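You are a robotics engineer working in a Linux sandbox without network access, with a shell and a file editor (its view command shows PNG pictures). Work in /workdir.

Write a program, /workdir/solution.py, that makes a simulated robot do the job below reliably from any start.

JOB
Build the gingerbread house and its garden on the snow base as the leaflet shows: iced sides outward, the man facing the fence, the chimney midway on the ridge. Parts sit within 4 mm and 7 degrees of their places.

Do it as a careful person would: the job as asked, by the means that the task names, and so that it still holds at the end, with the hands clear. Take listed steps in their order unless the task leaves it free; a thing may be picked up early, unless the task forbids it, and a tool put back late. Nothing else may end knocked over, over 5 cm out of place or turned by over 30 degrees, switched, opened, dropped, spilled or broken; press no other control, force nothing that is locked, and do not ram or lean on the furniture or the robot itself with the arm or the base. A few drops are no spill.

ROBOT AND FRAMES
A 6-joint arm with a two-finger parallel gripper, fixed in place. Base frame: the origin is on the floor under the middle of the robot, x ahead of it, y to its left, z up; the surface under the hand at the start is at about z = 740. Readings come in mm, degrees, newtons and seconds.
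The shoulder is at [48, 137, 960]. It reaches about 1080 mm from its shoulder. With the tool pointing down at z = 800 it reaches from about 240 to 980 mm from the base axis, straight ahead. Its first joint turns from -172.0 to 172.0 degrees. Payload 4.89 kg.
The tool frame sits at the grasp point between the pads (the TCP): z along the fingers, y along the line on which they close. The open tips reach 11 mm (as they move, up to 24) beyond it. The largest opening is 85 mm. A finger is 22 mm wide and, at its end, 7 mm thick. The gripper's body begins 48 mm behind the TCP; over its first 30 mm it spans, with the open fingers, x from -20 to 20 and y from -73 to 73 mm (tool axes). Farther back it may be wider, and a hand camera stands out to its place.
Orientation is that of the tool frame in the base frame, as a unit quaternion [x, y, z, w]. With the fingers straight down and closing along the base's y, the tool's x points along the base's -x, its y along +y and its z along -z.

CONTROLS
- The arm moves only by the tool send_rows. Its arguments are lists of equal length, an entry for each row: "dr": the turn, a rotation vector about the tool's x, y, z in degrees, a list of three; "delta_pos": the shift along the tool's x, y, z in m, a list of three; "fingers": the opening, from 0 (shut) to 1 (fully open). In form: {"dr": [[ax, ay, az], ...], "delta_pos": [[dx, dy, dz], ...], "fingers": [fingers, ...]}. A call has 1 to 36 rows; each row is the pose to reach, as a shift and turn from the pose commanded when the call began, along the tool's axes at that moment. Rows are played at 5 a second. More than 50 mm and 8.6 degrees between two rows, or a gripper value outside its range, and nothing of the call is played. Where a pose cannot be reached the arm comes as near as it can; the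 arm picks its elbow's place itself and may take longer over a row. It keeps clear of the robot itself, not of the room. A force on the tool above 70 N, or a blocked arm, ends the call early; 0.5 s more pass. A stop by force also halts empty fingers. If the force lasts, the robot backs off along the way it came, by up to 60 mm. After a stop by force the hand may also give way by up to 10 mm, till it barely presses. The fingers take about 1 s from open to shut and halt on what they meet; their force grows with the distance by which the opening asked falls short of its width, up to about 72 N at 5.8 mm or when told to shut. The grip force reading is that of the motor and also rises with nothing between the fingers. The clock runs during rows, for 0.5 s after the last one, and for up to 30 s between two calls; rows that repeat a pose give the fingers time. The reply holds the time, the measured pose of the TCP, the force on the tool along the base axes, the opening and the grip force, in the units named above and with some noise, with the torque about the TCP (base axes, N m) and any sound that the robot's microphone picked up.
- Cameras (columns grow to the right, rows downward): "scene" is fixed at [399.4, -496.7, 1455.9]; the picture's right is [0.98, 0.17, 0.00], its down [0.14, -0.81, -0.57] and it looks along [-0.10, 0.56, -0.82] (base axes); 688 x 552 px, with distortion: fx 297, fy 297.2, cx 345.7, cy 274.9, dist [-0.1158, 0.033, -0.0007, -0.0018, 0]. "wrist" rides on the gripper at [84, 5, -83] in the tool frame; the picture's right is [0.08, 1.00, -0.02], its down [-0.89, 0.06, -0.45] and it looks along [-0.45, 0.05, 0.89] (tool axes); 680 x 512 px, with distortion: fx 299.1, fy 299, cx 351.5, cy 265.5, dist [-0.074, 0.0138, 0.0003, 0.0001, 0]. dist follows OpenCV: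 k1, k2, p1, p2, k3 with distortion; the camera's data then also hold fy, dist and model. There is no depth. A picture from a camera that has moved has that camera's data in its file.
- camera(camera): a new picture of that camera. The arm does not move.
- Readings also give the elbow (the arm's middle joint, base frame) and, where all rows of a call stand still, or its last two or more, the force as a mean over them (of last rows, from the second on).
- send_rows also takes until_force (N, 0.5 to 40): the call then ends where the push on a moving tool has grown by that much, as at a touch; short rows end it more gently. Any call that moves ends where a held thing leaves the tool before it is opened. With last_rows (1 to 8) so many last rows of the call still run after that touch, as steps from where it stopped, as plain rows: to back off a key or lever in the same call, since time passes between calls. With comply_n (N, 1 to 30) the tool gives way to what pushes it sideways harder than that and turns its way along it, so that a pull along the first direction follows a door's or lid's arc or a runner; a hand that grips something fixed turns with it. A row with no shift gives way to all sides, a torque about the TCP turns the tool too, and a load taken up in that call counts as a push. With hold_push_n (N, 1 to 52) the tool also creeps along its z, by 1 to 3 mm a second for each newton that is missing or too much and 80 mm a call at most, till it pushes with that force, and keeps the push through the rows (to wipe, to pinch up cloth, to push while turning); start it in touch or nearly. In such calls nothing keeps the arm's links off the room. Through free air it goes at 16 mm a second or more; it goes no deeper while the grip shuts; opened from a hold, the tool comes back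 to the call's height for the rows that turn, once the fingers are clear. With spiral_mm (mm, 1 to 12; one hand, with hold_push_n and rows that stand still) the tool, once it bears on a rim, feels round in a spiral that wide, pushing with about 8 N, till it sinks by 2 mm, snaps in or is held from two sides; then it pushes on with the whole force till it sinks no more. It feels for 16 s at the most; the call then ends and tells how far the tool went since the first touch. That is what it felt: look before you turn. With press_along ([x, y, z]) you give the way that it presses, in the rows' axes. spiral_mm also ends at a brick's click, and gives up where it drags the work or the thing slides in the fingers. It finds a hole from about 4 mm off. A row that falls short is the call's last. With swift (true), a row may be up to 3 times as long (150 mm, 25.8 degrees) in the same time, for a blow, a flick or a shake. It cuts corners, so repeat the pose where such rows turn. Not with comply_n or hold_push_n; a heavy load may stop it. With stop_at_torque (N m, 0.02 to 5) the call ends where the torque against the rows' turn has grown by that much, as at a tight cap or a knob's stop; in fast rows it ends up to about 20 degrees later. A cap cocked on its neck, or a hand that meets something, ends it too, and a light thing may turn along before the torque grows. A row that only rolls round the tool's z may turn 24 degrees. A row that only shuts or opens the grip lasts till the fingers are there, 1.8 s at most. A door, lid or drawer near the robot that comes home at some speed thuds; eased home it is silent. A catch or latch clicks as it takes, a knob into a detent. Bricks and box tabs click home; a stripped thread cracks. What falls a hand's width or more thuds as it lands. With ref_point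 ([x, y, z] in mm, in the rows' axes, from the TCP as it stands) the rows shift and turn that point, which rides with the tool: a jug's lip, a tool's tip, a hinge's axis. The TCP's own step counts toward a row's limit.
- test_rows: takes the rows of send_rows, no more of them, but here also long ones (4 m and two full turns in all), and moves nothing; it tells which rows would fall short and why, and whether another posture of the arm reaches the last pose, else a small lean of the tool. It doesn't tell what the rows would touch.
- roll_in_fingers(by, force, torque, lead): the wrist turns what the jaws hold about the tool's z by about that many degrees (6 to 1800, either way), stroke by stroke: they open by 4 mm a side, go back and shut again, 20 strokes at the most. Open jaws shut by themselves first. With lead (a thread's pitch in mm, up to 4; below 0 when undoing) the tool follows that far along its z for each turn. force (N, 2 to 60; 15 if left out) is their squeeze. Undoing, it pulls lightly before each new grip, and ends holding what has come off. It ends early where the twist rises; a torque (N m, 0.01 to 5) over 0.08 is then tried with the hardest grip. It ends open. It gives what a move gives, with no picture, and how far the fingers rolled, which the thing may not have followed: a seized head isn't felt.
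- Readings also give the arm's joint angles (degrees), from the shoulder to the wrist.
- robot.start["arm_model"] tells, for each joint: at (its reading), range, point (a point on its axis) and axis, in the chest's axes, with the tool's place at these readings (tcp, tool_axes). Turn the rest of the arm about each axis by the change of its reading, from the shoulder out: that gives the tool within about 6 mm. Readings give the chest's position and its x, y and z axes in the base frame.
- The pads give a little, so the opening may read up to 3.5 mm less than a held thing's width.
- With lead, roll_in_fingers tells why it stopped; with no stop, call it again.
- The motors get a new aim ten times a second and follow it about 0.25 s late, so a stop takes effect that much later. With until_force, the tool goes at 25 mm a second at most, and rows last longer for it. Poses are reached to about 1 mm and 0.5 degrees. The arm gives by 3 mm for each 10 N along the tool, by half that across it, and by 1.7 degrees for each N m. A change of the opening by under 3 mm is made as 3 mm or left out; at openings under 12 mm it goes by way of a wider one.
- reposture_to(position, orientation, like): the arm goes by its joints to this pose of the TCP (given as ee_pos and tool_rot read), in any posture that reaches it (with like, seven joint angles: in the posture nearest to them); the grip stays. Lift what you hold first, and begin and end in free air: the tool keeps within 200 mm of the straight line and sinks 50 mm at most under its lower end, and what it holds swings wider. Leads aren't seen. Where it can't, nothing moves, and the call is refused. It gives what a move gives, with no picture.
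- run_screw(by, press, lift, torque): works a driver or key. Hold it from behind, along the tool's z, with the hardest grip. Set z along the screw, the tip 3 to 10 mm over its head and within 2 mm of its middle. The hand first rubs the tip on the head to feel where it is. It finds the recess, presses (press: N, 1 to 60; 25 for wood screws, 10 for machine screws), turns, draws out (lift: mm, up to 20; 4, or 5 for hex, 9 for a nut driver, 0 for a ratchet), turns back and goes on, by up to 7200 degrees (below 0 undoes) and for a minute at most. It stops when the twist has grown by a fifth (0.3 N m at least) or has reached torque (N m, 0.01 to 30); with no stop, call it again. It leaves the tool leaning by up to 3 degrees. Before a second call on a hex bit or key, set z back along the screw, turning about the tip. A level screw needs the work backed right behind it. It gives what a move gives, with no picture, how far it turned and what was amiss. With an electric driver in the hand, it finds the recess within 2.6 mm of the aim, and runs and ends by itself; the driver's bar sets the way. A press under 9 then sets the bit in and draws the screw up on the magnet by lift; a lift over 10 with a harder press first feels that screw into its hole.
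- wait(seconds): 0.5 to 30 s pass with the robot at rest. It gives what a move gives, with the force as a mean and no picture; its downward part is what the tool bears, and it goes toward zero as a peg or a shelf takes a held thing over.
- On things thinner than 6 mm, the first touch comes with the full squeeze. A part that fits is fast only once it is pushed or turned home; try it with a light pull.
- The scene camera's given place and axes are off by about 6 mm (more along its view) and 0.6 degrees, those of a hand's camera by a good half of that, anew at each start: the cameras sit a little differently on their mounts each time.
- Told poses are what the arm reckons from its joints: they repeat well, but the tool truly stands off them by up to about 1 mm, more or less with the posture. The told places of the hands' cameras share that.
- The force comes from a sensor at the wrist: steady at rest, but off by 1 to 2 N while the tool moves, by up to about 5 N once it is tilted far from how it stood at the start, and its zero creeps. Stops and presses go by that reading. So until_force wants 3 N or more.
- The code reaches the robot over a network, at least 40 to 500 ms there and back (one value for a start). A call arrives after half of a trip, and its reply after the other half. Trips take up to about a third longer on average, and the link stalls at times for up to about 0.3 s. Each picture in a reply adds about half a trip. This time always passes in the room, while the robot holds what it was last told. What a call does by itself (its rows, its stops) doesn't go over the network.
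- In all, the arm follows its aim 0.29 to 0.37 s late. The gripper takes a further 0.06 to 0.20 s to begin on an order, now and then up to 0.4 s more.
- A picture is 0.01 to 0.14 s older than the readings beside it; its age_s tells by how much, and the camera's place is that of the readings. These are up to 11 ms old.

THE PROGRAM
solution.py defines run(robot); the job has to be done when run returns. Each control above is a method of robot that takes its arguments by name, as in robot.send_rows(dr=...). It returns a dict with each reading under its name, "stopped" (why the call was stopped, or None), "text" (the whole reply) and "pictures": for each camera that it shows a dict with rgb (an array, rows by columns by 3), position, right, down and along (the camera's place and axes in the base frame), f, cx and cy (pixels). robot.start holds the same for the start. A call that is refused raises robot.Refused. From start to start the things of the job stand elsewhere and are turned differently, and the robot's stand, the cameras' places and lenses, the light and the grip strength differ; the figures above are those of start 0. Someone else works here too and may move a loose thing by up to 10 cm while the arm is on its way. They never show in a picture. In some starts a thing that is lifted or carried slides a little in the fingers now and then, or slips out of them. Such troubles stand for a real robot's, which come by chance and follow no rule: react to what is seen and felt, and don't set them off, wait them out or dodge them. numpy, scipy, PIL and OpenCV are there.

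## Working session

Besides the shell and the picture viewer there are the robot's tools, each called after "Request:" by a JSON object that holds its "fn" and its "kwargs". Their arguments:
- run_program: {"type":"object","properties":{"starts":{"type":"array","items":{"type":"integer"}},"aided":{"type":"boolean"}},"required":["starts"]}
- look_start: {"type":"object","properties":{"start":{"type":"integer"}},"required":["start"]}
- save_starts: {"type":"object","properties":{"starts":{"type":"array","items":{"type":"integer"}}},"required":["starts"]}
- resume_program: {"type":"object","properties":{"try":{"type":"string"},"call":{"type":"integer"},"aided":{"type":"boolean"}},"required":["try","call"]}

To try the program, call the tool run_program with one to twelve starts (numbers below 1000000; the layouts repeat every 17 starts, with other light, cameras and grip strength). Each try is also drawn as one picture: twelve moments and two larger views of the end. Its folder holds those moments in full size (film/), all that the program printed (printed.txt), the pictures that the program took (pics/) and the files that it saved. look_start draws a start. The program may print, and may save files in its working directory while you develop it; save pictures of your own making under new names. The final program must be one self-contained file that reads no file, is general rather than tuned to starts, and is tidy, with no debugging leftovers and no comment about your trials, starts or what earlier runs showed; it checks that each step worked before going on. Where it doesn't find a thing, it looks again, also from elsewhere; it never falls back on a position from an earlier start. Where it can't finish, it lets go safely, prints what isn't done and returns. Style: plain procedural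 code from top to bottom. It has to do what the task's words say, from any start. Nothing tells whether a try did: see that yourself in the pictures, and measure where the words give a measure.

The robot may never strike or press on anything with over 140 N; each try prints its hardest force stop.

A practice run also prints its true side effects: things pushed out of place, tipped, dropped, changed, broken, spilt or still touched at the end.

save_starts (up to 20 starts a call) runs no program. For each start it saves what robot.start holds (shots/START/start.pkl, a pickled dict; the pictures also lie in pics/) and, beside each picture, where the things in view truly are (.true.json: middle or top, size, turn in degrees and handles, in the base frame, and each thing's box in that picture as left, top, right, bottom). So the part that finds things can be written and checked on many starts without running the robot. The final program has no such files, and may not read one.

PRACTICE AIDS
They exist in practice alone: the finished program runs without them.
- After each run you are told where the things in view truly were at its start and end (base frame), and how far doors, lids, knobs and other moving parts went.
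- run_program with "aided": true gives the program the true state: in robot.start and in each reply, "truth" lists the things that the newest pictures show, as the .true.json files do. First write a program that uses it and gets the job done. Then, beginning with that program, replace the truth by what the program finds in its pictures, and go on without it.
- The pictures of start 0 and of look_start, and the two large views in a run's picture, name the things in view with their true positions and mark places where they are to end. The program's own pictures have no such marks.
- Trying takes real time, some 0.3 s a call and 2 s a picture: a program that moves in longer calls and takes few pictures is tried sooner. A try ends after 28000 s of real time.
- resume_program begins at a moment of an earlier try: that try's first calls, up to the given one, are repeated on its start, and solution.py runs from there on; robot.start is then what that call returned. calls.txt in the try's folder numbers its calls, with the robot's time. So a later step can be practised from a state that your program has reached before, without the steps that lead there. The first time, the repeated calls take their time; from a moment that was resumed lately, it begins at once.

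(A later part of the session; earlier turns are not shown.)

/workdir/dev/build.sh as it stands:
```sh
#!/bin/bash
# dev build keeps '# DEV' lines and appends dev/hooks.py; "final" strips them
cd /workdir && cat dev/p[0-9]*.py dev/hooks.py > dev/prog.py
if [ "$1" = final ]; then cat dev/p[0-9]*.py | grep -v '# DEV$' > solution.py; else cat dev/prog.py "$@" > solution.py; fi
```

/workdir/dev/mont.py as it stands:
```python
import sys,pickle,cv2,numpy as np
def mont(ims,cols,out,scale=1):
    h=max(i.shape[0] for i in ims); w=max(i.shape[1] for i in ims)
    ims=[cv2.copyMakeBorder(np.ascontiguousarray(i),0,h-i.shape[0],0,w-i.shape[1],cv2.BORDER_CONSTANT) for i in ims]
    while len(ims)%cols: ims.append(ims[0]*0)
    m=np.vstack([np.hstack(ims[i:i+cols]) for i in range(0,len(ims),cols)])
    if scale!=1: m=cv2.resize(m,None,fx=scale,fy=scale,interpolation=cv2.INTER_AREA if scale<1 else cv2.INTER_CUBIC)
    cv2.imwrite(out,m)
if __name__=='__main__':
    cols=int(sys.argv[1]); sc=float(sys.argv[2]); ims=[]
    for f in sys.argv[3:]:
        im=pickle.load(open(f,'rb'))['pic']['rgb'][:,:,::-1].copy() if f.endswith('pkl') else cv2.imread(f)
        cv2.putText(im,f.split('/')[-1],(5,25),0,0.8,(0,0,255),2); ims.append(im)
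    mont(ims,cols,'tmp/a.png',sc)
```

```bash
cd /workdir && cat dev/p9_job.py | sed -n 421,790p
```

```text
def slide_on(place, depth):
    """Lower an upper tree half onto the lower one, trying spots round it if need be. True if it went on."""
    for probe in sorted(PROBES[:1] + PROBES, key=norm):
        spot = place @ shift(*np.multiply(probe, 0.55))
        glide(over(spot, depth + HOVER))
        if touch_down(spot, float(np.clip(2 * W.squeeze, 5, 9))) < 21 * W.scale:
            return True
        glide(over(spot, depth + HOVER))
    return False


def set_on(place, _):
    return touch_down(place, 4) < 8


def ease_past(place, depth, limit):
    """Lower a part past the rim by millimetres, as long as it bears less than the limit. True if it passed."""
    free = None
    for height in np.arange(depth + 4, depth - 4.5, -1):
        glide(over(place, height))
        force = steady_force()
        free = force if free is None else free
        note("ease", height, force - free)  # DEV
        if (force - free) @ place[:3, 2] > limit:
            glide(over(place, depth + 4))
            note("PROBE missed")  # DEV
            return False
    return True


def ease_in(place, depth):
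    """Set in a sweet or a roof, which a stop by force would push askew. True if it went in.

    Spots round the place are tried in turn, first across the closing line, as the grip is least sure that way.
    """
    across = turn(z=atand(W.grip[1, 1], W.grip[0, 1]) - 90)
    limit = np.clip(1.5 * W.squeeze, 0.9, 1.5) if is_round(W.held.kind) else 2.5
    if not glide(over(place, depth + 4), 2, until_force=3.5):
        return False
    for probe in PROBES:
        spot = place @ shift(*apply(across, (*probe, 0)))
        if ease_past(spot, depth, limit):
            return touch_down(spot, 3.5) < 5 + 3 * is_round(W.held.kind)
    return False


def let_go():
    """Open the fingers and draw them back from the held part."""
    part, W.held = W.held, None
    part.pose = W.tool @ inv(W.grip)
    set_fingers(roomiest_opening(W.aim, W.held_width))
    glide(backed_off(W.aim, part, W.opening))


def set_in(holder, place):
    """Carry the held part to a place on the base or in a rack, set it in and let go of it."""
    kind, on_holder = W.held.kind, inv(holder.pose) @ place
    depth = engagement(kind, holder)
    lower = {"chimney": set_on, "upper tree": slide_on}.get(kind, slot_in if kind in FLAT else ease_in)
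    for _ in range(3):
        asides = [over(holder.pose @ on_holder @ shift(x, y), depth + HOVER + 6)
                  for x, y in ((0, 0), (4, 0), (-4, 0), (0, 4), (0, -4))]
        travel(max(asides, key=lambda pose: min(4, room_at(pose))))
        hover, picture = W.aim, take_picture()
        check_grip(picture)
        if not check_place(with_contents(holder), [picture], 4, spread=(2, 2, 0.2, 0, 0, 0.5)):
            if relocate(holder):
                continue
            travel(hover)
        place = holder.pose @ on_holder
        glide(over(place, depth + HOVER))
        if lower(place, depth):
            return let_go()
        glide(over(place, depth + HOVER))
    raise Trouble(f"the {kind} did not go into its place")


def set_down(holder, pose):
    """Leave the held part in a rack or, with no holder, on the table."""
    if holder:
        return set_in(holder, pose)
    part = W.held
    travel(over(pose, HOVER))
    check_grip(take_picture())
    glide(over(pose, HOVER))
    touch_down(pose, 3.5)
    W.grip = inv(pose) @ W.tool
    let_go()
    if part.kind in FLAT and 0.3 < abs(pose[2, 1]) < 0.9:
        give_up_on(part)


def fit_in_place(part, on_base, pictures):
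    """Fit a part in its place, and also raised or askew. Returns the best fit's score and whether that is home."""
    place = min(twins(part.kind, W.base.pose @ on_base), key=lambda twin: gap(twin, part.pose)[1])
    believed, part.pose = part.pose, place
    plane = plane_of(part)
    score, move = best_fit([part], pictures, 2, spread=(1.5, 1.5, 1.5, 4, 4, 4))
    fits = [(1.2 * score, move), best_fit([part], pictures, 16, range(-30, 31, 5), ANYHOW, plane)]
    if part.kind in FLAT:
        fits.append(best_fit([part], pictures, 16, range(-15, 16, 5), ANYHOW, plane @ turn(y=90)))
    score, move = max(fits, key=lambda fit: fit[0])
    distance, angle = gap(move @ plane, plane)
    note("placed", part.kind, score, distance, angle, truth_gap(part), np.round([fit[0] for fit in fits], 2).tolist())  # DEV
    home = distance < {"pop": 8, "chimney": 3.5}.get(part.kind, 4.2) and (angle < 5.5 or is_round(part.kind))
    part.pose = believed if score < CLEARLY_SEEN else place if home else move @ place
    return score, home


def cage_for(pop, lean):
    """A tool pose that has the fingers round a leaning pop's ball, and what is left of the lean once they close.

    They close along the lean if there is room for that, or else along a side of the square hole.
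    """
    choices, cages = [], []
    for extra, way in ((0, unit(lean)), (9, W.base.pose[:2, 0]), (9, W.base.pose[:2, 1])):
        left = 1.1 * (lean - way * (lean @ way))
        foot = shift(*left - 0.1 * lean) @ shift(*pop.pose[:3, 3])
        choices.append(([(extra, foot @ turn(z=atand(way[1], way[0]) + side)) for side in (-90, 90)], left))
    for (poses, left), (firmness, grip, width) in product(choices, grips_for(pop.kind, W.scale)[:150]):
        limit = min((cage[0] for cage in cages), default=np.inf) - firmness
        stance, cost = best_stance(pop.kind, poses, grip, width + 12, without(W.things, [pop]), limit)
        cages += [] if stance is None else [(firmness + cost, stance @ grip, left)]
    return cages[-1][1:] if cages else (None, lean)


def set_upright(pop, pictures):
    """Tip a pop that leans in its hole back onto its flat foot; pushed slowly, it would roll off sideways."""
    ball, width = new_thing(pop.kind, pop.pose, pop.shape[:1]), 22 * W.scale
    for _ in range(5):
        score, move = best_fit([ball], pictures, 8, spread=(3, 3, 1, 0, 0, 0), besides=[pop])
        note("lean", score, move[:2, 3], truth_gap(pop))  # DEV
        if score < CLEARLY_SEEN or norm(move[:2, 3]) < 2.4:
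            return
        cage, left = cage_for(pop, move[:2, 3])
        if cage is None:
            return
        note("UPRIGHT", arm_coords(cage)[3:], left)  # DEV
        travel(cage @ shift(z=-45))
        set_fingers(width + 20)
        if glide(cage, until_force=4):
            if norm(left) < 1:
                set_fingers(width + 0.7)
            elif close_on("touch", width):
                glide(shift(*-left) @ cage, 1)
            set_fingers(width + 4)
            set_fingers(width + 20)
        glide(W.aim @ shift(z=-45))
        pictures = [take_picture()] + pictures_from([second_view(W.aim, pop)], W.opening)


def inspect(steps, pictures):
    """Check the parts of these steps in their places, with a closer look in doubt. A step amiss counts as undone."""
    check_place([W.base], pictures, 4, spread=(2, 2, 0.2, 0, 0, 0.5))
    for step in steps:
        part, on_base = W.built[step], W.steps[step][1]
        score, home = fit_in_place(part, on_base, pictures)
        if score < 0.36 or not home:
            closer = close_look(part)
            check_place([W.base], closer, 12)
            score, home = fit_in_place(part, on_base, closer)
        if score < CLEARLY_SEEN or not home:
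            note("TROUBLE not seen home")  # DEV
            del W.built[step]
            if score < 0.45 or is_round(part.kind):
                give_up_on(part)
        elif part.kind == "pop":
            set_upright(part, pictures)


# ---------------------------------------------------------------- the job

def leads_on(part, pose, goal):
    """Whether a part that was left at a pose could be taken from there to its goal."""
    now, part.pose = part.pose, pose
    plan = plan_move([part], [goal])
    part.pose = now
    return plan is not None


def park(part, goal):
    """Move a part to where it can be gripped better, at best for its goal. False if it can't be gripped."""
    for choosy, (holder, places) in product((True, False), list(parking_places(part))):
        plan = None if holder and rack_of(part) else plan_move([part], places)
        while plan and choosy and not leads_on(part, plan.end, goal):
            places = sorted(places, key=lambda place: min(sum(gap(twin, plan.end)) for twin in twins(part.kind, place)))[1:]
            plan = places and plan_move([part], places)
        if plan:
            note("== PARK", part.kind, holder and holder.kind, plan.cost, plan.width, plan.end[2, :3], arm_coords(plan.start @ plan.grip)[3:], arm_coords(plan.end @ plan.grip)[3:])  # DEV
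            pick(plan)
            set_down(holder, plan.end)
            return True
    return False


def drag(part):
    """Slide a part that can't be gripped into the open, with the fingertips pressed on it. False if it is stuck."""
    plan = None if rack_of(part) else plan_drag(part)
    if plan:
        tool, move = plan
        note("DRAG", part.kind, arm_coords(tool)[3:], *move[:2, 3])  # DEV
        set_fingers(0)
        travel(tool @ shift(z=-50))
        glide(tool @ shift(z=8), 3, until_force=3.5)
        follow(line(W.aim, move @ W.aim, 6), hold_push_n=4, press_along=(-W.aim[2, :3]).tolist())
        glide(W.aim @ shift(z=-50))
        carry([part], move)
        give_up_on(part)
    return plan is not None


def clear_the_way():
    """Move aside a loose part that the steps before its own would box in. True if there is none."""
    for index, (kind, on_base) in enumerate(W.steps):
        earlier = [new_thing(other, W.base.pose @ place) for other, place in W.steps[:index]]
        for part in W.things:
            if part.kind == kind and distance_to(W.base, [middle_of(part)])[0] < 90 and not rack_of(part):
                things, choices = without(W.things, [part]) + earlier, stances(kind, [part.pose])
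                if all(best_stance(kind, choices, grip, width, things, 10 - firmness)[0] is None
                       for firmness, grip, width in grips_for(kind, W.scale)) and park(part, W.base.pose @ on_base):
                    return False
    return True


def spare_parts(kind):
    """The parts of a kind that are still to be built in, with their icing looked at if in doubt."""
    spares = [thing for thing in without(W.things, W.built.values()) if thing.kind == kind]
    for part in spares:
        if part.doubtful:
            pictures = view_faces(part.pose, middle_of(part), 200)
            check_place([part], pictures, 4, spread=ON_TABLE if rack_of(part) else ANYHOW)
            face_the_icing(part, pictures)
            if kind == "side wall":
                face_upward(part, pictures)
            settle(part)
    return spares


def do_step(step):
    """Bring a part to its place, or to where it can be gripped or seen better. True once it is in."""
    kind, on_base = W.steps[step]
    spares = spare_parts(kind)
    if not spares and not find_all([kind], []):
        raise Trouble(f"no {kind} is to be seen")
    wanted = new_thing(kind, W.base.pose @ on_base)
    spares = [part for part in spares if norm(middle_of(part) - middle_of(wanted)) < 2 * part.radius] or spares
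    for part in spares:
        if norm(middle_of(part) - middle_of(wanted)) < 3 and not part.doubtful and any(
                gap(twin, wanted.pose)[1] < 4 + 6 * is_round(kind) for twin in twins(kind, part.pose)):
            W.built[step] = part
            return True
    known = [part for part in spares if not part.doubtful or abs(part.pose[2, 1]) < 0.15]
    goal = wanted.pose @ shift(z=last_slide(kind))
    plan = known and plan_move(known, [goal])
    if not plan:
        if spares and not any(park(part, goal) for part in spares) and not any(map(drag, spares)):
            give_up_on(spares[0])
            raise Trouble(f"there is no way to grip the {kind}")
        return False
    note("==", kind, plan.cost, apply(plan.grip, [0, 0, 24.5]) / W.scale, arm_coords(plan.start @ plan.grip)[3:], arm_coords(plan.end @ plan.grip)[3:], plan.width)  # DEV
    as_held = inv(W.base.pose) @ plan.end @ shift(z=-last_slide(kind))
    pick(plan)
    set_in(W.base, W.base.pose @ as_held)
    W.built[step] = plan.part
    pictures = [take_picture()]
    if kind in FLAT:
        pictures += view_faces(plan.part.pose, middle_of(plan.part), 220, 0.3)
    else:
        pictures += pictures_from([second_view(W.aim, plan.part)], W.opening)
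    inspect([step], pictures)
    return step in W.built


def free_the_hand():
    """After a trouble, put down what is still held, or note that it has slipped out."""
    part = W.held
    if part and still_held():
        for holder, places in parking_places(part):
            pose, _ = best_stance(part.kind, stances(part.kind, places), W.grip, W.held_width, surroundings())
            if pose is not None:
                return set_down(holder, pose)
        raise Trouble(f"there is no place to leave the {part.kind}")
    if part:
        part.pose, W.held = W.tool @ inv(W.grip), None
        give_up_on(part)


def persist(work, *details):
    """Work at something till it is done, through troubles. False if it does not come off."""
    for _ in range(10):
        try:
            free_the_hand()
            while W.astray:
                seek(W.astray[0])
                del W.astray[0]
            if work(*details):
                return True
        except (Trouble, W.robot.Refused) as trouble:
            print(f"Trying again, as {trouble}.")
            note("TROUBLE", trouble)  # DEV
    return False


def survey():
    """Find the base, the racks and the loose parts, and see which way round the icing lies."""
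    find_all(["wall rack", "figure rack", "roof", "roof", "chimney", "pop", "pop",
              "red gumdrop", "yellow gumdrop", "purple gumdrop"], find_base())
    W.spots = [thing.pose[:2, 3] for thing in W.things if thing.kind != "leaflet"]
    W.origin, W.steps = W.base.pose, leaflet_steps()
    note("found", W.scale, six(W.base.pose), six(W.mount_error), len(W.spots))  # DEV
    for rack in without(holders(), [W.base]):
        study_rack(rack)
    return len(holders()) == 3


def final_look():
    """Check once more the parts that stand free; the others are held by these or by the roof."""
    steps = [step for step, part in W.built.items() if part.kind in ("chimney", "upper tree", "man", "fence")
             or is_round(part.kind)]
    inspect(steps, look_at(apply(W.base.pose, (0, 0, 40)), 300, 4))
    return True


def build():
    """Take the leaflet's steps in their order, and mend what the look at the end finds amiss."""
    for _ in range(3):
        for step in range(len(W.steps)):
            if step not in W.built and not persist(do_step, step):
                return
        if persist(final_look) and len(W.built) == len(W.steps):
            return


def withdraw():
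    """Let go of what is still held, on whatever lies below it, and lift the hand clear."""
    try:
        free_the_hand()
    except Trouble:
        if W.held:
            glide(shift(z=W.table - W.aim[2, 3]) @ W.aim, 4, until_force=4)
            let_go()
    pictures_from([(*arm_coords(W.aim)[:2], W.table + 330, 0, 0, 0)])


def run(robot):
    W.robot, W.opening, W.held, W.astray, W.mirages, W.built = robot, OPEN, None, [], [], {}
    W.table, W.scale, W.mount_error, W.white = 740.0, 1.0, np.eye(4), np.array([215.0, 208.0, 195.0])
    W.things, W.clouds, W.track, W.clutter, W.steps = [], [], [], np.zeros(GRID.shape[:2]), leaflet_steps()
    W.dice = np.random.default_rng(0)
    take_reading(robot.start)
    track_aim(W.tool)
    W.mount = inv(W.tool) @ take_picture().told
    if persist(survey):
        persist(clear_the_way)
        build()
    try:
        withdraw()
    except (Trouble, robot.Refused) as trouble:
        print(f"The hand is not clear, as {trouble}.")
    undone = [kind for step, (kind, _) in enumerate(W.steps) if step not in W.built]
    print("Not in place: " + ", ".join(undone) if undone else "The house and its garden are built.")
    note("end")  # DEV
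```

```bash
cd /workdir && dev/build.sh && python -c "import ast;ast.parse(open('solution.py').read())"
```

```text
(no output)
```

Request:
{"fn": "run_program", "kwargs": {"starts": [263,264,265,266,267,268,269,270,271,272,273,274], "aided": true}}

```text
start 263: the program ran to its end; ended at 1620 s after 847 calls; force stops 0; side effects: none; picture: runs/040_start263/film.png
truly, at the start (base frame, mm): snow base middle [773.0, -389.0, 749.0], turned -133.0 degrees; window gable middle [974.0, -254.0, 805.0], turned -135.0 degrees; door gable middle [1002.0, -282.0, 805.0], turned -135.0 degrees; side wall middle [946.0, -226.0, 780.0], turned 45.0 degrees; roof panel middle [665.0, -136.0, 751.0], turned 122.0 degrees; lower tree half middle [702.0, -653.0, 781.0], turned 40.0 degrees; upper tree half middle [631.0, -713.0, 780.0], turned -140.0 degrees; biscuit fence middle [651.0, -593.0, 767.0], turned 40.0 degrees; cake pop middle [536.0, -325.0, 748.0], turned 169.0 degrees; side wall middle [918.0, -199.0, 780.0], turned 45.0 degrees; roof panel middle [509.0, -522.0, 751.0], turned -120.0 degrees; lower tree half middle [677.0, -623.0, 781.0], turned -140.0 degrees; upper tree half middle [605.0, -683.0, 780.0], turned -140.0 degrees; biscuit fence middle [626.0, -563.0, 767.0], turned 40.0 degrees; cake pop middle [406.0, -544.0, 748.0], turned -78.0 degrees; gingerbread man middle [580.0, -653.0, 782.0], turned 40.0 degrees
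truly, at the end (base frame, mm): snow base middle [773.0, -388.0, 749.0], turned -133.0 degrees; window gable middle [851.0, -461.0, 807.0], turned 47.0 degrees; door gable middle [767.0, -383.0, 807.0], turned -133.0 degrees; side wall middle [773.0, -461.0, 782.0], turned -43.0 degrees; roof panel middle [781.0, -453.0, 848.0], turned -43.0 degrees; lower tree half middle [733.0, -505.0, 783.0], turned 47.0 degrees; upper tree half middle [733.0, -505.0, 801.0], turned 137.0 degrees; biscuit fence middle [654.0, -361.0, 769.0], turned 47.0 degrees; cake pop middle [768.0, -320.0, 780.0], turned 31.0 degrees; roof panel middle [837.0, -391.0, 848.0], turned 137.0 degrees; lower tree half middle [885.0, -340.0, 783.0], turned -133.0 degrees; upper tree half middle [885.0, -339.0, 801.0], turned 137.0 degrees; biscuit fence middle [735.0, -273.0, 769.0], turned 48.0 degrees; cake pop middle [803.0, -276.0, 780.0], turned -42.0 degrees; gingerbread man middle [672.0, -419.0, 784.0], turned -132.0 degrees; biscuit chimney middle [809.0, -422.0, 888.0], turned -133.0 degrees
The house and its garden are built.
real 1889 cpu 156 troubles 0

start 264: the program ran to its end; ended at 2008 s after 906 calls; force stops 0; side effects: none; picture: runs/040_start264/film.png
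truly, at the start (base frame, mm): snow base middle [691.0, 259.0, 741.0], turned -78.0 degrees; window gable middle [831.0, 504.0, 792.0], turned 56.0 degrees; door gable middle [801.0, 524.0, 792.0], turned 56.0 degrees; side wall middle [771.0, 543.0, 769.0], turned 56.0 degrees; roof panel middle [604.0, 485.0, 743.0], turned -110.0 degrees; lower tree half middle [812.0, 16.0, 770.0], turned 92.0 degrees; upper tree half middle [814.0, -69.0, 769.0], turned -88.0 degrees; biscuit fence middle [740.0, 14.0, 757.0], turned 92.0 degrees; cake pop middle [886.0, -160.0, 740.0], turned 90.0 degrees; side wall middle [742.0, 563.0, 769.0], turned -124.0 degrees; roof panel middle [594.0, -129.0, 743.0], turned 103.0 degrees; lower tree half middle [776.0, 15.0, 770.0], turned 92.0 degrees; upper tree half middle [779.0, -70.0, 769.0], turned -88.0 degrees; biscuit fence middle [704.0, 13.0, 757.0], turned 92.0 degrees; cake pop middle [824.0, -185.0, 740.0], turned -152.0 degrees; gingerbread man middle [743.0, -71.0, 771.0], turned 92.0 degrees
truly, at the end (base frame, mm): snow base middle [688.0, 265.0, 741.0], turned -78.0 degrees; window gable middle [783.0, 286.0, 794.0], turned 102.0 degrees; door gable middle [682.0, 264.0, 794.0], turned -78.0 degrees; side wall middle [743.0, 227.0, 771.0], turned 12.0 degrees; roof panel middle [740.0, 238.0, 831.0], turned 12.0 degrees; lower tree half middle [712.0, 374.0, 772.0], turned -78.0 degrees; upper tree half middle [754.0, 175.0, 788.0], turned 11.0 degrees; biscuit fence middle [583.0, 299.0, 759.0], turned 102.0 degrees; cake pop middle [621.0, 347.0, 769.0], turned 108.0 degrees; side wall middle [723.0, 322.0, 771.0], turned -168.0 degrees; roof panel middle [724.0, 312.0, 831.0], turned -168.0 degrees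; lower tree half middle [753.0, 175.0, 772.0], turned -78.0 degrees; upper tree half middle [712.0, 374.0, 788.0], turned 12.0 degrees; biscuit fence middle [605.0, 192.0, 759.0], turned 102.0 degrees; cake pop middle [635.0, 299.0, 769.0], turned 96.0 degrees; gingerbread man middle [657.0, 174.0, 773.0], turned -78.0 degrees
Trying again, as the roof is not where it was.
The house and its garden are built.
real 2135 cpu 167 troubles 1

start 265: the program ran to its end; ended at 1523 s after 850 calls; force stops 0; side effects: none; picture: runs/040_start265/film.png
truly, at the start (base frame, mm): snow base middle [522.0, 331.0, 744.0], turned -108.0 degrees; window gable middle [847.0, 530.0, 795.0], turned 82.0 degrees; door gable middle [811.0, 535.0, 795.0], turned 82.0 degrees; side wall middle [775.0, 540.0, 773.0], turned 82.0 degrees; roof panel middle [473.0, 601.0, 746.0], turned 64.0 degrees; lower tree half middle [824.0, 70.0, 774.0], turned 75.0 degrees; upper tree half middle [801.0, -12.0, 773.0], turned -105.0 degrees; biscuit fence middle [754.0, 90.0, 760.0], turned 75.0 degrees; cake pop middle [650.0, -130.0, 743.0], turned 53.0 degrees; side wall middle [739.0, 545.0, 773.0], turned 82.0 degrees; roof panel middle [594.0, 16.0, 746.0], turned -103.0 degrees; lower tree half middle [789.0, 80.0, 774.0], turned 75.0 degrees; upper tree half middle [766.0, -2.0, 773.0], turned -105.0 degrees; biscuit fence middle [720.0, 99.0, 760.0], turned 75.0 degrees; cake pop middle [425.0, 47.0, 743.0], turned 147.0 degrees; gingerbread man middle [732.0, 7.0, 774.0], turned 75.0 degrees
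truly, at the end (base frame, mm): snow base middle [522.0, 333.0, 744.0], turned -109.0 degrees; window gable middle [615.0, 302.0, 797.0], turned 71.0 degrees; door gable middle [516.0, 336.0, 797.0], turned -109.0 degrees; side wall middle [550.0, 272.0, 774.0], turned -19.0 degrees; roof panel middle [553.0, 283.0, 835.0], turned -19.0 degrees; lower tree half middle [532.0, 222.0, 775.0], turned 71.0 degrees; upper tree half middle [598.0, 416.0, 792.0], turned -19.0 degrees; biscuit fence middle [413.0, 312.0, 762.0], turned 71.0 degrees; cake pop middle [505.0, 439.0, 773.0], turned 13.0 degrees; roof panel middle [578.0, 355.0, 835.0], turned 161.0 degrees; lower tree half middle [598.0, 416.0, 775.0], turned 71.0 degrees; upper tree half middle [532.0, 221.0, 792.0], turned -18.0 degrees; biscuit fence middle [448.0, 416.0, 762.0], turned 71.0 degrees; cake pop middle [493.0, 390.0, 773.0], turned 58.0 degrees; gingerbread man middle [448.0, 270.0, 776.0], turned -109.0 degrees; biscuit chimney middle [566.0, 319.0, 871.0], turned -109.0 degrees
The house and its garden are built.
real 1864 cpu 148 troubles 0

start 266: the program ran to its end; ended at 1558 s after 837 calls; force stops 0; side effects: none; picture: runs/040_start266/film.png
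truly, at the start (base frame, mm): snow base middle [629.0, 275.0, 746.0], turned -81.0 degrees; window gable middle [748.0, 543.0, 801.0], turned 91.0 degrees; door gable middle [709.0, 542.0, 801.0], turned 91.0 degrees; side wall middle [670.0, 541.0, 777.0], turned 91.0 degrees; roof panel middle [474.0, 597.0, 748.0], turned 101.0 degrees; lower tree half middle [751.0, 65.0, 778.0], turned 96.0 degrees; upper tree half middle [761.0, -27.0, 777.0], turned -84.0 degrees; biscuit fence middle [673.0, 57.0, 763.0], turned 96.0 degrees; cake pop middle [888.0, -109.0, 744.0], turned -152.0 degrees; side wall middle [631.0, 541.0, 777.0], turned 91.0 degrees; roof panel middle [407.0, -17.0, 748.0], turned -5.0 degrees; lower tree half middle [712.0, 61.0, 778.0], turned 96.0 degrees; upper tree half middle [722.0, -32.0, 777.0], turned -84.0 degrees; biscuit fence middle [634.0, 53.0, 763.0], turned 96.0 degrees; cake pop middle [711.0, -170.0, 744.0], turned 170.0 degrees; gingerbread man middle [683.0, -36.0, 779.0], turned 96.0 degrees
truly, at the end (base frame, mm): snow base middle [629.0, 275.0, 746.0], turned -81.0 degrees; window gable middle [734.0, 291.0, 804.0], turned 99.0 degrees; door gable middle [622.0, 274.0, 804.0], turned -81.0 degrees; side wall middle [686.0, 230.0, 779.0], turned 9.0 degrees; roof panel middle [672.0, 324.0, 844.0], turned -171.0 degrees; lower tree half middle [695.0, 172.0, 780.0], turned -81.0 degrees; upper tree half middle [695.0, 172.0, 797.0], turned 9.0 degrees; biscuit fence middle [534.0, 200.0, 765.0], turned 99.0 degrees; cake pop middle [560.0, 369.0, 777.0], turned 6.0 degrees; side wall middle [670.0, 335.0, 779.0], turned -171.0 degrees; roof panel middle [685.0, 241.0, 844.0], turned 9.0 degrees; lower tree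 half middle [661.0, 393.0, 780.0], turned 99.0 degrees; upper tree half middle [661.0, 393.0, 797.0], turned 9.0 degrees; biscuit fence middle [515.0, 318.0, 765.0], turned 99.0 degrees; cake pop middle [572.0, 315.0, 777.0], turned 83.0 degrees; gingerbread man middle [590.0, 177.0, 781.0], turned -81.0 degrees
The house and its garden are built.
real 1873 cpu 151 troubles 0

start 267: the program ran to its end; ended at 1751 s after 942 calls; force stops 0; side effects: none; picture: runs/040_start267/film.png
truly, at the start (base frame, mm): snow base middle [762.0, 134.0, 740.0], turned -91.0 degrees; window gable middle [889.0, 421.0, 792.0], turned 86.0 degrees; door gable middle [852.0, 424.0, 792.0], turned 86.0 degrees; side wall middle [816.0, 427.0, 769.0], turned 86.0 degrees; roof panel middle [590.0, 347.0, 742.0], turned -118.0 degrees; lower tree half middle [838.0, -115.0, 770.0], turned -109.0 degrees; upper tree half middle [814.0, -198.0, 769.0], turned -107.0 degrees; biscuit fence middle [769.0, -94.0, 756.0], turned 73.0 degrees; cake pop middle [608.0, -168.0, 739.0], turned 155.0 degrees; side wall middle [780.0, 429.0, 769.0], turned 86.0 degrees; roof panel middle [549.0, 17.0, 742.0], turned 164.0 degrees; lower tree half middle [804.0, -105.0, 770.0], turned 73.0 degrees; upper tree half middle [779.0, -187.0, 769.0], turned -107.0 degrees; biscuit fence middle [734.0, -84.0, 756.0], turned 73.0 degrees; cake pop middle [726.0, -327.0, 739.0], turned 86.0 degrees; gingerbread man middle [744.0, -177.0, 771.0], turned 73.0 degrees
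truly, at the end (base frame, mm): snow base middle [760.0, 134.0, 740.0], turned -91.0 degrees; window gable middle [859.0, 133.0, 794.0], turned 89.0 degrees; door gable middle [753.0, 135.0, 794.0], turned -91.0 degrees; side wall middle [805.0, 84.0, 771.0], turned -1.0 degrees; roof panel middle [805.0, 95.0, 832.0], turned -1.0 degrees; lower tree half middle [804.0, 30.0, 772.0], turned -91.0 degrees; upper tree half middle [808.0, 237.0, 788.0], turned 179.0 degrees; biscuit fence middle [663.0, 192.0, 758.0], turned 89.0 degrees; cake pop middle [714.0, 179.0, 769.0], turned 99.0 degrees; roof panel middle [806.0, 172.0, 832.0], turned 179.0 degrees; lower tree half middle [808.0, 237.0, 772.0], turned 89.0 degrees; upper tree half middle [804.0, 30.0, 788.0], turned -1.0 degrees; biscuit fence middle [661.0, 80.0, 758.0], turned 89.0 degrees; cake pop middle [711.0, 231.0, 769.0], turned 100.0 degrees; gingerbread man middle [708.0, 51.0, 773.0], turned -91.0 degrees; biscuit chimney middle [806.0, 134.0, 869.0], turned -91.0 degrees
Trying again, as the fingers did not get hold of the roof.
The house and its garden are built.
real 1953 cpu 168 troubles 1

start 268: the program did not end by itself; ended at 775 s after 455 calls; force stops 0; side effects: none; picture: runs/040_start268/film.png
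truly, at the start (base frame, mm): snow base middle [726.0, 247.0, 747.0], turned -84.0 degrees; window gable middle [762.0, 477.0, 799.0], turned 82.0 degrees; door gable middle [798.0, 472.0, 799.0], turned 82.0 degrees; side wall middle [726.0, 483.0, 776.0], turned 82.0 degrees; roof panel middle [443.0, 416.0, 749.0], turned -35.0 degrees; lower tree half middle [780.0, 12.0, 777.0], turned 93.0 degrees; upper tree half middle [783.0, -74.0, 776.0], turned -87.0 degrees; biscuit fence middle [707.0, 9.0, 763.0], turned 93.0 degrees; cake pop middle [532.0, 144.0, 746.0], turned -89.0 degrees; side wall middle [690.0, 488.0, 776.0], turned 82.0 degrees; roof panel middle [549.0, -43.0, 749.0], turned -104.0 degrees; lower tree half middle [743.0, 10.0, 777.0], turned 93.0 degrees; upper tree half middle [747.0, -75.0, 776.0], turned -87.0 degrees; biscuit fence middle [671.0, 7.0, 763.0], turned 93.0 degrees; cake pop middle [878.0, -161.0, 746.0], turned -115.0 degrees; gingerbread man middle [711.0, -77.0, 778.0], turned 93.0 degrees
truly, at the end (base frame, mm): snow base middle [724.0, 247.0, 747.0], turned -84.0 degrees; window gable middle [822.0, 257.0, 801.0], turned 96.0 degrees; door gable middle [717.0, 246.0, 801.0], turned -84.0 degrees; side wall middle [774.0, 202.0, 778.0], turned 6.0 degrees; roof panel middle [774.0, 213.0, 838.0], turned 6.0 degrees; lower tree half middle [780.0, 12.0, 777.0], turned 93.0 degrees; upper tree half middle [783.0, -74.0, 776.0], turned -87.0 degrees; biscuit fence middle [707.0, 9.0, 763.0], turned 93.0 degrees; cake pop middle [532.0, 144.0, 746.0], turned -89.0 degrees; roof panel middle [766.0, 290.0, 838.0], turned -174.0 degrees; lower tree half middle [743.0, 10.0, 777.0], turned 93.0 degrees; upper tree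 half middle [747.0, -75.0, 776.0], turned -87.0 degrees; biscuit fence middle [671.0, 7.0, 763.0], turned 93.0 degrees; cake pop middle [878.0, -161.0, 746.0], turned -115.0 degrees; gingerbread man middle [711.0, -77.0, 778.0], turned 93.0 degrees; biscuit chimney middle [770.0, 252.0, 875.0], turned -84.0 degrees
Trying again, as the fingers did not get hold of the lower tree.

start 269: the program ran to its end; ended at 1495 s after 835 calls; force stops 0; side effects: none; picture: runs/040_start269/film.png
truly, at the start (base frame, mm): snow base middle [641.0, 232.0, 742.0], turned -96.0 degrees; window gable middle [773.0, 482.0, 792.0], turned 89.0 degrees; door gable middle [808.0, 481.0, 792.0], turned 89.0 degrees; side wall middle [738.0, 483.0, 770.0], turned 89.0 degrees; roof panel middle [503.0, 500.0, 744.0], turned -163.0 degrees; lower tree half middle [762.0, -7.0, 770.0], turned 88.0 degrees; upper tree half middle [759.0, -90.0, 770.0], turned -92.0 degrees; biscuit fence middle [692.0, -5.0, 758.0], turned 88.0 degrees; cake pop middle [659.0, -257.0, 741.0], turned -6.0 degrees; side wall middle [703.0, 484.0, 770.0], turned 89.0 degrees; roof panel middle [556.0, -58.0, 744.0], turned -102.0 degrees; lower tree half middle [727.0, -6.0, 770.0], turned 88.0 degrees; upper tree half middle [724.0, -89.0, 770.0], turned -92.0 degrees; biscuit fence middle [656.0, -4.0, 758.0], turned 88.0 degrees; cake pop middle [601.0, -191.0, 741.0], turned -61.0 degrees; gingerbread man middle [689.0, -88.0, 771.0], turned 88.0 degrees
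truly, at the end (base frame, mm): snow base middle [641.0, 235.0, 742.0], turned -95.0 degrees; window gable middle [736.0, 226.0, 794.0], turned 85.0 degrees; door gable middle [634.0, 236.0, 794.0], turned -95.0 degrees; roof panel middle [688.0, 268.0, 830.0], turned 175.0 degrees; lower tree half middle [676.0, 131.0, 772.0], turned -96.0 degrees; upper tree half middle [694.0, 330.0, 788.0], turned 175.0 degrees; biscuit fence middle [552.0, 297.0, 759.0], turned 84.0 degrees; cake pop middle [601.0, 332.0, 770.0], turned -6.0 degrees; roof panel middle [681.0, 194.0, 830.0], turned -5.0 degrees; lower tree half middle [694.0, 330.0, 772.0], turned 85.0 degrees; upper tree half middle [676.0, 131.0, 788.0], turned -6.0 degrees; biscuit fence middle [542.0, 190.0, 759.0], turned 85.0 degrees; cake pop middle [600.0, 282.0, 770.0], turned 83.0 degrees; gingerbread man middle [585.0, 159.0, 773.0], turned -95.0 degrees; biscuit chimney middle [686.0, 231.0, 866.0], turned -95.0 degrees; red gumdrop middle [606.0, 238.0, 750.0], turned 179.0 degrees
The house and its garden are built.
real 1769 cpu 146 troubles 0

start 270: the program ran to its end; ended at 1786 s after 877 calls; force stops 0; side effects: none; picture: runs/040_start270/film.png
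truly, at the start (base frame, mm): snow base middle [729.0, 337.0, 754.0], turned -74.0 degrees; window gable middle [790.0, 606.0, 811.0], turned 93.0 degrees; door gable middle [830.0, 608.0, 811.0], turned 93.0 degrees; side wall middle [749.0, 604.0, 786.0], turned 93.0 degrees; roof panel middle [611.0, 593.0, 756.0], turned -99.0 degrees; lower tree half middle [868.0, 119.0, 787.0], turned -84.0 degrees; upper tree half middle [875.0, 24.0, 786.0], turned -86.0 degrees; biscuit fence middle [788.0, 113.0, 772.0], turned 94.0 degrees; cake pop middle [714.0, -78.0, 753.0], turned 67.0 degrees; side wall middle [709.0, 601.0, 786.0], turned 93.0 degrees; roof panel middle [504.0, 72.0, 756.0], turned 28.0 degrees; lower tree half middle [828.0, 116.0, 787.0], turned 94.0 degrees; upper tree half middle [835.0, 21.0, 786.0], turned -86.0 degrees; biscuit fence middle [748.0, 110.0, 772.0], turned 94.0 degrees; cake pop middle [655.0, -21.0, 753.0], turned 101.0 degrees; gingerbread man middle [795.0, 18.0, 788.0], turned 94.0 degrees
truly, at the end (base frame, mm): snow base middle [729.0, 337.0, 754.0], turned -74.0 degrees; window gable middle [834.0, 367.0, 814.0], turned 106.0 degrees; door gable middle [721.0, 335.0, 814.0], turned -74.0 degrees; roof panel middle [790.0, 310.0, 856.0], turned 16.0 degrees; lower tree half middle [809.0, 240.0, 789.0], turned 106.0 degrees; upper tree half middle [809.0, 240.0, 807.0], turned 16.0 degrees; biscuit fence middle [608.0, 367.0, 774.0], turned 106.0 degrees; cake pop middle [666.0, 370.0, 786.0], turned 90.0 degrees; roof panel middle [766.0, 392.0, 856.0], turned -164.0 degrees; lower tree half middle [746.0, 461.0, 789.0], turned 106.0 degrees; upper tree half middle [746.0, 461.0, 807.0], turned 16.0 degrees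; biscuit fence middle [641.0, 249.0, 774.0], turned 106.0 degrees; cake pop middle [647.0, 424.0, 786.0], turned 16.0 degrees; gingerbread man middle [701.0, 232.0, 790.0], turned -74.0 degrees; biscuit chimney middle [778.0, 351.0, 896.0], turned -74.0 degrees; red gumdrop middle [689.0, 326.0, 764.0], turned 180.0 degrees
The house and its garden are built.
real 1947 cpu 156 troubles 0

start 271: the program ran to its end; ended at 1588 s after 873 calls; force stops 0; side effects: none; picture: runs/040_start271/film.png
truly, at the start (base frame, mm): snow base middle [757.0, -156.0, 754.0], turned -92.0 degrees; window gable middle [793.0, 97.0, 809.0], turned 93.0 degrees; door gable middle [832.0, 100.0, 809.0], turned 93.0 degrees; side wall middle [754.0, 95.0, 784.0], turned 93.0 degrees; roof panel middle [620.0, 195.0, 756.0], turned -96.0 degrees; lower tree half middle [842.0, -371.0, 785.0], turned 89.0 degrees; upper tree half middle [840.0, -463.0, 784.0], turned -91.0 degrees; biscuit fence middle [764.0, -369.0, 771.0], turned 89.0 degrees; cake pop middle [392.0, -341.0, 752.0], turned -31.0 degrees; side wall middle [715.0, 93.0, 784.0], turned 93.0 degrees; roof panel middle [603.0, -389.0, 756.0], turned -171.0 degrees; lower tree half middle [803.0, -370.0, 785.0], turned 89.0 degrees; upper tree half middle [801.0, -463.0, 784.0], turned -91.0 degrees; biscuit fence middle [725.0, -368.0, 771.0], turned 89.0 degrees; cake pop middle [940.0, -382.0, 752.0], turned -79.0 degrees; gingerbread man middle [762.0, -462.0, 787.0], turned 89.0 degrees
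truly, at the end (base frame, mm): snow base middle [755.0, -156.0, 754.0], turned -92.0 degrees; window gable middle [861.0, -160.0, 811.0], turned 88.0 degrees; door gable middle [748.0, -156.0, 811.0], turned -92.0 degrees; side wall middle [803.0, -211.0, 787.0], turned -2.0 degrees; roof panel middle [803.0, -200.0, 852.0], turned -2.0 degrees; lower tree half middle [809.0, -47.0, 788.0], turned 88.0 degrees; upper tree half middle [801.0, -270.0, 805.0], turned -2.0 degrees; biscuit fence middle [652.0, -93.0, 773.0], turned -92.0 degrees; cake pop middle [705.0, -51.0, 784.0], turned -4.0 degrees; side wall middle [806.0, -105.0, 787.0], turned 178.0 degrees; roof panel middle [806.0, -117.0, 852.0], turned 178.0 degrees; lower tree half middle [800.0, -269.0, 788.0], turned -92.0 degrees; upper tree half middle [809.0, -47.0, 805.0], turned 178.0 degrees; biscuit fence middle [648.0, -213.0, 773.0], turned 88.0 degrees; cake pop middle [707.0, -107.0, 784.0], turned 73.0 degrees; gingerbread man middle [698.0, -245.0, 789.0], turned -92.0 degrees
The house and its garden are built.
real 1845 cpu 158 troubles 0

start 272: the program ran to its end; ended at 1834 s after 987 calls; force stops 0; side effects: none; picture: runs/040_start272/film.png
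truly, at the start (base frame, mm): snow base middle [649.0, 362.0, 749.0], turned -162.0 degrees; window gable middle [747.0, 691.0, 799.0], turned 96.0 degrees; door gable middle [782.0, 694.0, 799.0], turned 96.0 degrees; side wall middle [712.0, 687.0, 776.0], turned 96.0 degrees; roof panel middle [487.0, 642.0, 751.0], turned -72.0 degrees; lower tree half middle [826.0, 166.0, 777.0], turned 93.0 degrees; upper tree half middle [831.0, 83.0, 776.0], turned -87.0 degrees; biscuit fence middle [756.0, 162.0, 764.0], turned 93.0 degrees; cake pop middle [761.0, -22.0, 748.0], turned -115.0 degrees; side wall middle [677.0, 684.0, 776.0], turned 96.0 degrees; roof panel middle [609.0, 110.0, 751.0], turned -73.0 degrees; lower tree half middle [791.0, 164.0, 777.0], turned 93.0 degrees; upper tree half middle [796.0, 81.0, 776.0], turned -87.0 degrees; biscuit fence middle [720.0, 160.0, 764.0], turned 93.0 degrees; cake pop middle [560.0, -102.0, 748.0], turned -122.0 degrees; gingerbread man middle [760.0, 79.0, 778.0], turned 93.0 degrees
truly, at the end (base frame, mm): snow base middle [648.0, 364.0, 749.0], turned -162.0 degrees; window gable middle [677.0, 273.0, 801.0], turned 18.0 degrees; door gable middle [646.0, 370.0, 801.0], turned -162.0 degrees; side wall middle [616.0, 307.0, 778.0], turned -72.0 degrees; roof panel middle [626.0, 310.0, 837.0], turned -72.0 degrees; lower tree half middle [566.0, 291.0, 779.0], turned 18.0 degrees; upper tree half middle [567.0, 292.0, 795.0], turned -72.0 degrees; biscuit fence middle [568.0, 437.0, 766.0], turned 18.0 degrees; cake pop middle [675.0, 419.0, 776.0], turned 2.0 degrees; roof panel middle [697.0, 332.0, 837.0], turned 108.0 degrees; lower tree half middle [757.0, 352.0, 779.0], turned -162.0 degrees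; upper tree half middle [757.0, 352.0, 795.0], turned -72.0 degrees; biscuit fence middle [671.0, 470.0, 766.0], turned 18.0 degrees; cake pop middle [722.0, 437.0, 776.0], turned 4.0 degrees; gingerbread man middle [556.0, 385.0, 780.0], turned -162.0 degrees; biscuit chimney middle [661.0, 322.0, 873.0], turned 18.0 degrees
Trying again, as the lower tree slipped out.
The house and its garden are built.
real 2065 cpu 177 troubles 1

start 273: the program ran to its end; ended at 1712 s after 949 calls; force stops 0; side effects: none; picture: runs/040_start273/film.png
truly, at the start (base frame, mm): snow base middle [624.0, 298.0, 740.0], turned -89.0 degrees; window gable middle [774.0, 505.0, 790.0], turned 66.0 degrees; door gable middle [742.0, 519.0, 790.0], turned 66.0 degrees; side wall middle [709.0, 534.0, 768.0], turned 66.0 degrees; roof panel middle [454.0, 531.0, 741.0], turned -173.0 degrees; lower tree half middle [775.0, 94.0, 769.0], turned -89.0 degrees; upper tree half middle [778.0, 9.0, 768.0], turned -88.0 degrees; biscuit fence middle [703.0, 91.0, 755.0], turned 92.0 degrees; cake pop middle [451.0, -168.0, 738.0], turned 131.0 degrees; side wall middle [677.0, 548.0, 768.0], turned 66.0 degrees; roof panel middle [567.0, 4.0, 741.0], turned -82.0 degrees; lower tree half middle [739.0, 92.0, 769.0], turned 91.0 degrees; upper tree half middle [742.0, 8.0, 768.0], turned -88.0 degrees; biscuit fence middle [668.0, 90.0, 755.0], turned 92.0 degrees; cake pop middle [872.0, -20.0, 738.0], turned 167.0 degrees; gingerbread man middle [706.0, 7.0, 769.0], turned 92.0 degrees
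truly, at the end (base frame, mm): snow base middle [622.0, 300.0, 740.0], turned -89.0 degrees; window gable middle [719.0, 301.0, 792.0], turned 91.0 degrees; door gable middle [615.0, 300.0, 792.0], turned -89.0 degrees; side wall middle [667.0, 252.0, 770.0], turned 1.0 degrees; roof panel middle [666.0, 338.0, 829.0], turned -179.0 degrees; lower tree half middle [668.0, 199.0, 770.0], turned 91.0 degrees; upper tree half middle [668.0, 200.0, 786.0], turned 1.0 degrees; biscuit fence middle [527.0, 244.0, 757.0], turned 91.0 degrees; cake pop middle [576.0, 343.0, 768.0], turned 74.0 degrees; roof panel middle [668.0, 263.0, 829.0], turned 1.0 degrees; lower tree half middle [666.0, 402.0, 770.0], turned 91.0 degrees; upper tree half middle [666.0, 402.0, 786.0], turned 1.0 degrees; biscuit fence middle [526.0, 354.0, 757.0], turned 91.0 degrees; cake pop middle [572.0, 393.0, 768.0], turned -176.0 degrees; gingerbread man middle [574.0, 217.0, 771.0], turned -89.0 degrees; biscuit chimney middle [666.0, 301.0, 865.0], turned 91.0 degrees
Trying again, as the pop lies otherwise than it seemed.
Trying again, as the pop lies otherwise than it seemed.
Trying again, as the fingers did not get hold of the pop.
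Trying again, as the fingers did not get hold of the pop.
The house and its garden are built.
real 1913 cpu 167 troubles 4

start 274: the program ran to its end; ended at 1996 s after 940 calls; force stops 0; side effects: none; picture: runs/040_start274/film.png
truly, at the start (base frame, mm): snow base middle [586.0, 346.0, 750.0], turned -70.0 degrees; window gable middle [704.0, 642.0, 807.0], turned -82.0 degrees; door gable middle [743.0, 648.0, 807.0], turned -82.0 degrees; side wall middle [664.0, 637.0, 781.0], turned 98.0 degrees; roof panel middle [529.0, 635.0, 752.0], turned -84.0 degrees; lower tree half middle [767.0, 148.0, 782.0], turned 94.0 degrees; upper tree half middle [774.0, 54.0, 781.0], turned -86.0 degrees; biscuit fence middle [687.0, 142.0, 768.0], turned 94.0 degrees; cake pop middle [568.0, 32.0, 748.0], turned 156.0 degrees; side wall middle [625.0, 631.0, 781.0], turned 98.0 degrees; roof panel middle [424.0, 62.0, 752.0], turned -34.0 degrees; lower tree half middle [727.0, 145.0, 782.0], turned 94.0 degrees; upper tree half middle [734.0, 51.0, 781.0], turned -86.0 degrees; biscuit fence middle [647.0, 139.0, 768.0], turned 94.0 degrees; cake pop middle [546.0, -61.0, 748.0], turned 22.0 degrees; gingerbread man middle [694.0, 47.0, 783.0], turned 94.0 degrees
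truly, at the end (base frame, mm): snow base middle [582.0, 349.0, 750.0], turned -70.0 degrees; window gable middle [683.0, 387.0, 809.0], turned 111.0 degrees; door gable middle [576.0, 346.0, 809.0], turned -69.0 degrees; side wall middle [649.0, 316.0, 783.0], turned 21.0 degrees; roof panel middle [615.0, 406.0, 850.0], turned -159.0 degrees; lower tree half middle [669.0, 260.0, 784.0], turned -70.0 degrees; upper tree half middle [669.0, 260.0, 802.0], turned -160.0 degrees; biscuit fence middle [503.0, 254.0, 770.0], turned 110.0 degrees; cake pop middle [494.0, 428.0, 781.0], turned 3.0 degrees; side wall middle [611.0, 417.0, 783.0], turned -159.0 degrees; roof panel middle [645.0, 327.0, 850.0], turned 21.0 degrees; lower tree half middle [590.0, 472.0, 784.0], turned 110.0 degrees; upper tree half middle [590.0, 473.0, 802.0], turned 20.0 degrees; biscuit fence middle [461.0, 369.0, 770.0], turned 110.0 degrees; cake pop middle [518.0, 377.0, 781.0], turned 94.0 degrees; gingerbread man middle [563.0, 243.0, 786.0], turned -69.0 degrees
Trying again, as the purple gumdrop slipped out.
The house and its garden are built.
real 2070 cpu 162 troubles 1
```

```bash
cd /workdir && cd dev && OMP_NUM_THREADS=1 python judge.py 040; ls ../runs/040_start268; tail -12 ../runs/040_start268/calls.txt | cut -c1-200; cat ../runs/040_start268/printed.txt
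```

```text
calls.txt
film
film.png
pics
printed.txt
solution.py
444 756.5 s send_rows
445 756.6 s camera
446 758.6 s send_rows
447 758.7 s camera
448 766.5 s send_rows
449 766.6 s camera
450 768.7 s send_rows
451 768.8 s camera
452 773.2 s send_rows
453 773.3 s camera
454 775.3 s send_rows
455 775.4 s camera
Trying again, as the fingers did not get hold of the lower tree.Traceback (most recent call last):
  File "/workdir/dev/judge.py", line 13, in <module>
    n=os.path.basename(d); S=load_try(n); s=S['W']['scale']; T=end_truth(S)
                             ~~~~~~~~^^^
  File "/workdir/dev/data.py", line 40, in load_try
    d=glob.glob(f'/workdir/runs/{name}*')[0]; S=pickle.load(open(d+'/state.pkl','rb')); S['dir']=d
                                                            ~~~~^^^^^^^^^^^^^^^^^^^^^
FileNotFoundError: [Errno 2] No such file or directory: '/workdir/runs/040_start268/state.pkl'
```

```bash
cd /workdir/dev && cat judge.py data.py
```

```text
# judge.py RUN : end state of aided tries from the truth in the last pictures (base frame / scale)
import sys
from data import *
def end_truth(S):
    out=[]
    base=None
    for p in S['pics'][-5:][::-1]:
        for t in p['truth'] or []:
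            if not any(o['name']==t['name'] and norm(np.array(o['centre'])-t['centre'])<8 for o in out): out.append(t)
    return out
rows={}
for d in sorted(sum((glob.glob(f'/workdir/runs/{a}*') for a in sys.argv[1].split(',')),[])):
    n=os.path.basename(d); S=load_try(n); s=S['W']['scale']; T=end_truth(S)
    b=[t for t in T if t['name']=='snow base']
    if not b: print(n,'no base'); continue
    b=b[0]; s=max(b['size'])/288 if 'size' in b else s
    B=shift(*b['centre'])@turn(z=b['yaw'])
    for t in T:
        if t is b: continue
        l=apply(inv(B),t['centre'])/s
        if max(abs(l[:2]))>150: continue
        side='' if abs(l[0])<10 or t['name'].startswith('ging') else ('+' if l[0]>0 else '-') if 'pop' not in t['name'] else ('a' if l[0]>-73 else 'b')
        rows.setdefault(t['name']+side,[]).append((n[-3:],l,(t['yaw']-b['yaw']+45)%360-45,t['tilt'],s))
worst={}
for k,v in sorted(rows.items()):
    L=np.array([x[1] for x in v]); med=np.median(L,axis=0)
    if len(sys.argv)>2: print(k,len(v),med.round(1),'sd',L.std(0).round(1),'yaw',sorted(set(int(round(x[2])) for x in v)) if 'pop' not in k and 'gum' not in k else '','tilt',sorted(set(int(round(x[3])) for x in v)))
    for x in v: worst.setdefault(x[0],[]).append((norm(x[1]-med)*x[4],abs(x[3]-(40 if 'roof' in k else 0)),k))
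for n,v in sorted(worst.items()):
    a=max(v); b=max(v,key=lambda x:x[1]); print(n,len(v),'worst mm %.1f %s; tilt %.1f %s'%(a[0],a[2],b[1],b[2]))
import pickle,glob,numpy as np,cv2,sys
sys.path.insert(0,'/workdir'); sys.path.insert(0,'/workdir/dev')
from mont import mont
def surveys(sel=None,name='s*[yo]'):
    for f in sorted(glob.glob(f'/workdir/runs/*/{name}.pkl')):
        n=int(f.split('start')[1].split('/')[0])
        if sel and n not in sel: continue
        yield n,pickle.load(open(f,'rb'))
from prog import *
def pics_of(d,tag=None):
    return [as_picture(v['pic'],new_thing('hand',v['tool'],hand_shape(85)[:-1])) for v in d['views'] if tag in (None,v['tag'])]
def overlay(p,things,others=(),zoom=1,crop=None,col=(0,255,0)):
    im=cv2.resize(np.clip(p.rgb,0,255).astype(np.uint8)[:,:,::-1],None,fx=zoom,fy=zoom,interpolation=cv2.INTER_CUBIC)
    P,A,w=visible_edges(p,things,others); uv=(project(p,P)+.5)*zoom-.5
    for (u,v),ww in zip(uv,w): cv2.circle(im,(int(round(u)),int(round(v))),0 if zoom<2 else 1,col if ww>.26 else (255,200,0),-1)
    if crop:
        c=(uv.min(0)+uv.max(0))/2 if len(uv) else np.array([340,256])*zoom
        im=cv2.getRectSubPix(im,(crop,crop),(float(int(c[0])+.5),float(int(c[1])+.5)))
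    return im
NAMES={'snow base':'base','roof panel':'roof','lower tree half':'lower tree','upper tree half':'upper tree','biscuit fence':'fence','cake pop':'pop','gingerbread man':'man'}
def true_things(truth,table,s):
    out=[]
    for t in truth:
        k=NAMES.get(t['name'],t['name'])
        if k not in W.shapes: continue
        if k=='pop':
            pose=shift(*t['centre'])@turn(z=t['yaw'])@turn(x=t['tilt'])@shift(z=-33*s)
        else: pose=shift(*t['centre'][:2],table+(0 if k in('base','roof') else 4*s))@turn(z=t['yaw'])
        out.append(new_thing(k,pose))
    return out
CAL=pickle.load(open('/workdir/tmp/cal.pkl','rb'))
def setup(n):
    W.mirages=[]
    b,s,me=CAL[n]; W.mount_error=me; W.scale=s; W.table=b[2,3]; W.shapes=kit_shapes(s); W.base=new_thing('base',b)
def world(n):
    setup(n); T,W.clutter=pickle.load(open(f'/workdir/tmp/world{n}.pkl','rb')); W.things=[new_thing(*t) for t in T]; W.base=W.things[0]; W.held=None
np.set_printoptions(precision=2,suppress=True,linewidth=200)
import json,os
def load_try(name):
    d=glob.glob(f'/workdir/runs/{name}*')[0]; S=pickle.load(open(d+'/state.pkl','rb')); S['dir']=d
    S['files']=sorted(glob.glob(d+'/pics/*.png'),key=lambda f:int(os.path.basename(f).split('_')[0]))[-len(S['pics']):]
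    for k,v in S['W'].items(): setattr(W,k,v)
    W.shapes=kit_shapes(W.scale); W.dice=np.random.default_rng(0); W.clouds=[]; W.mirages=[]; return S
def load_state(S,i):
    st=S['states'][i]; L=list(S['leaflets'])
    W.things=[new_thing(k,p,L.pop(0) if k=='leaflet' else None) for k,p,h,b in st['things']]
    W.held=next((t for t,x in zip(W.things,st['things']) if x[2]),None); W.built={i:t for i,(t,x) in enumerate(zip(W.things,st['things'])) if x[3] and t.kind!='base'}; W.base=W.things[0]; W.tool=W.aim=st['tool']; W.grip=st['grip']
    return st
def pic(S,n):
    "picture pN of the log (1-based)"
    m=S['pics'][n-1]; d=dict(m['pic'],rgb=cv2.imread(S['files'][n-1])[:,:,::-1])
    return as_picture(d,new_thing('hand',m['tool'],hand_shape(round(m['width']))[:-1]) if m['cam']=='wrist' else None)
def states(S,word): return [i for i,s in enumerate(S['states']) if word in s['text']]
```

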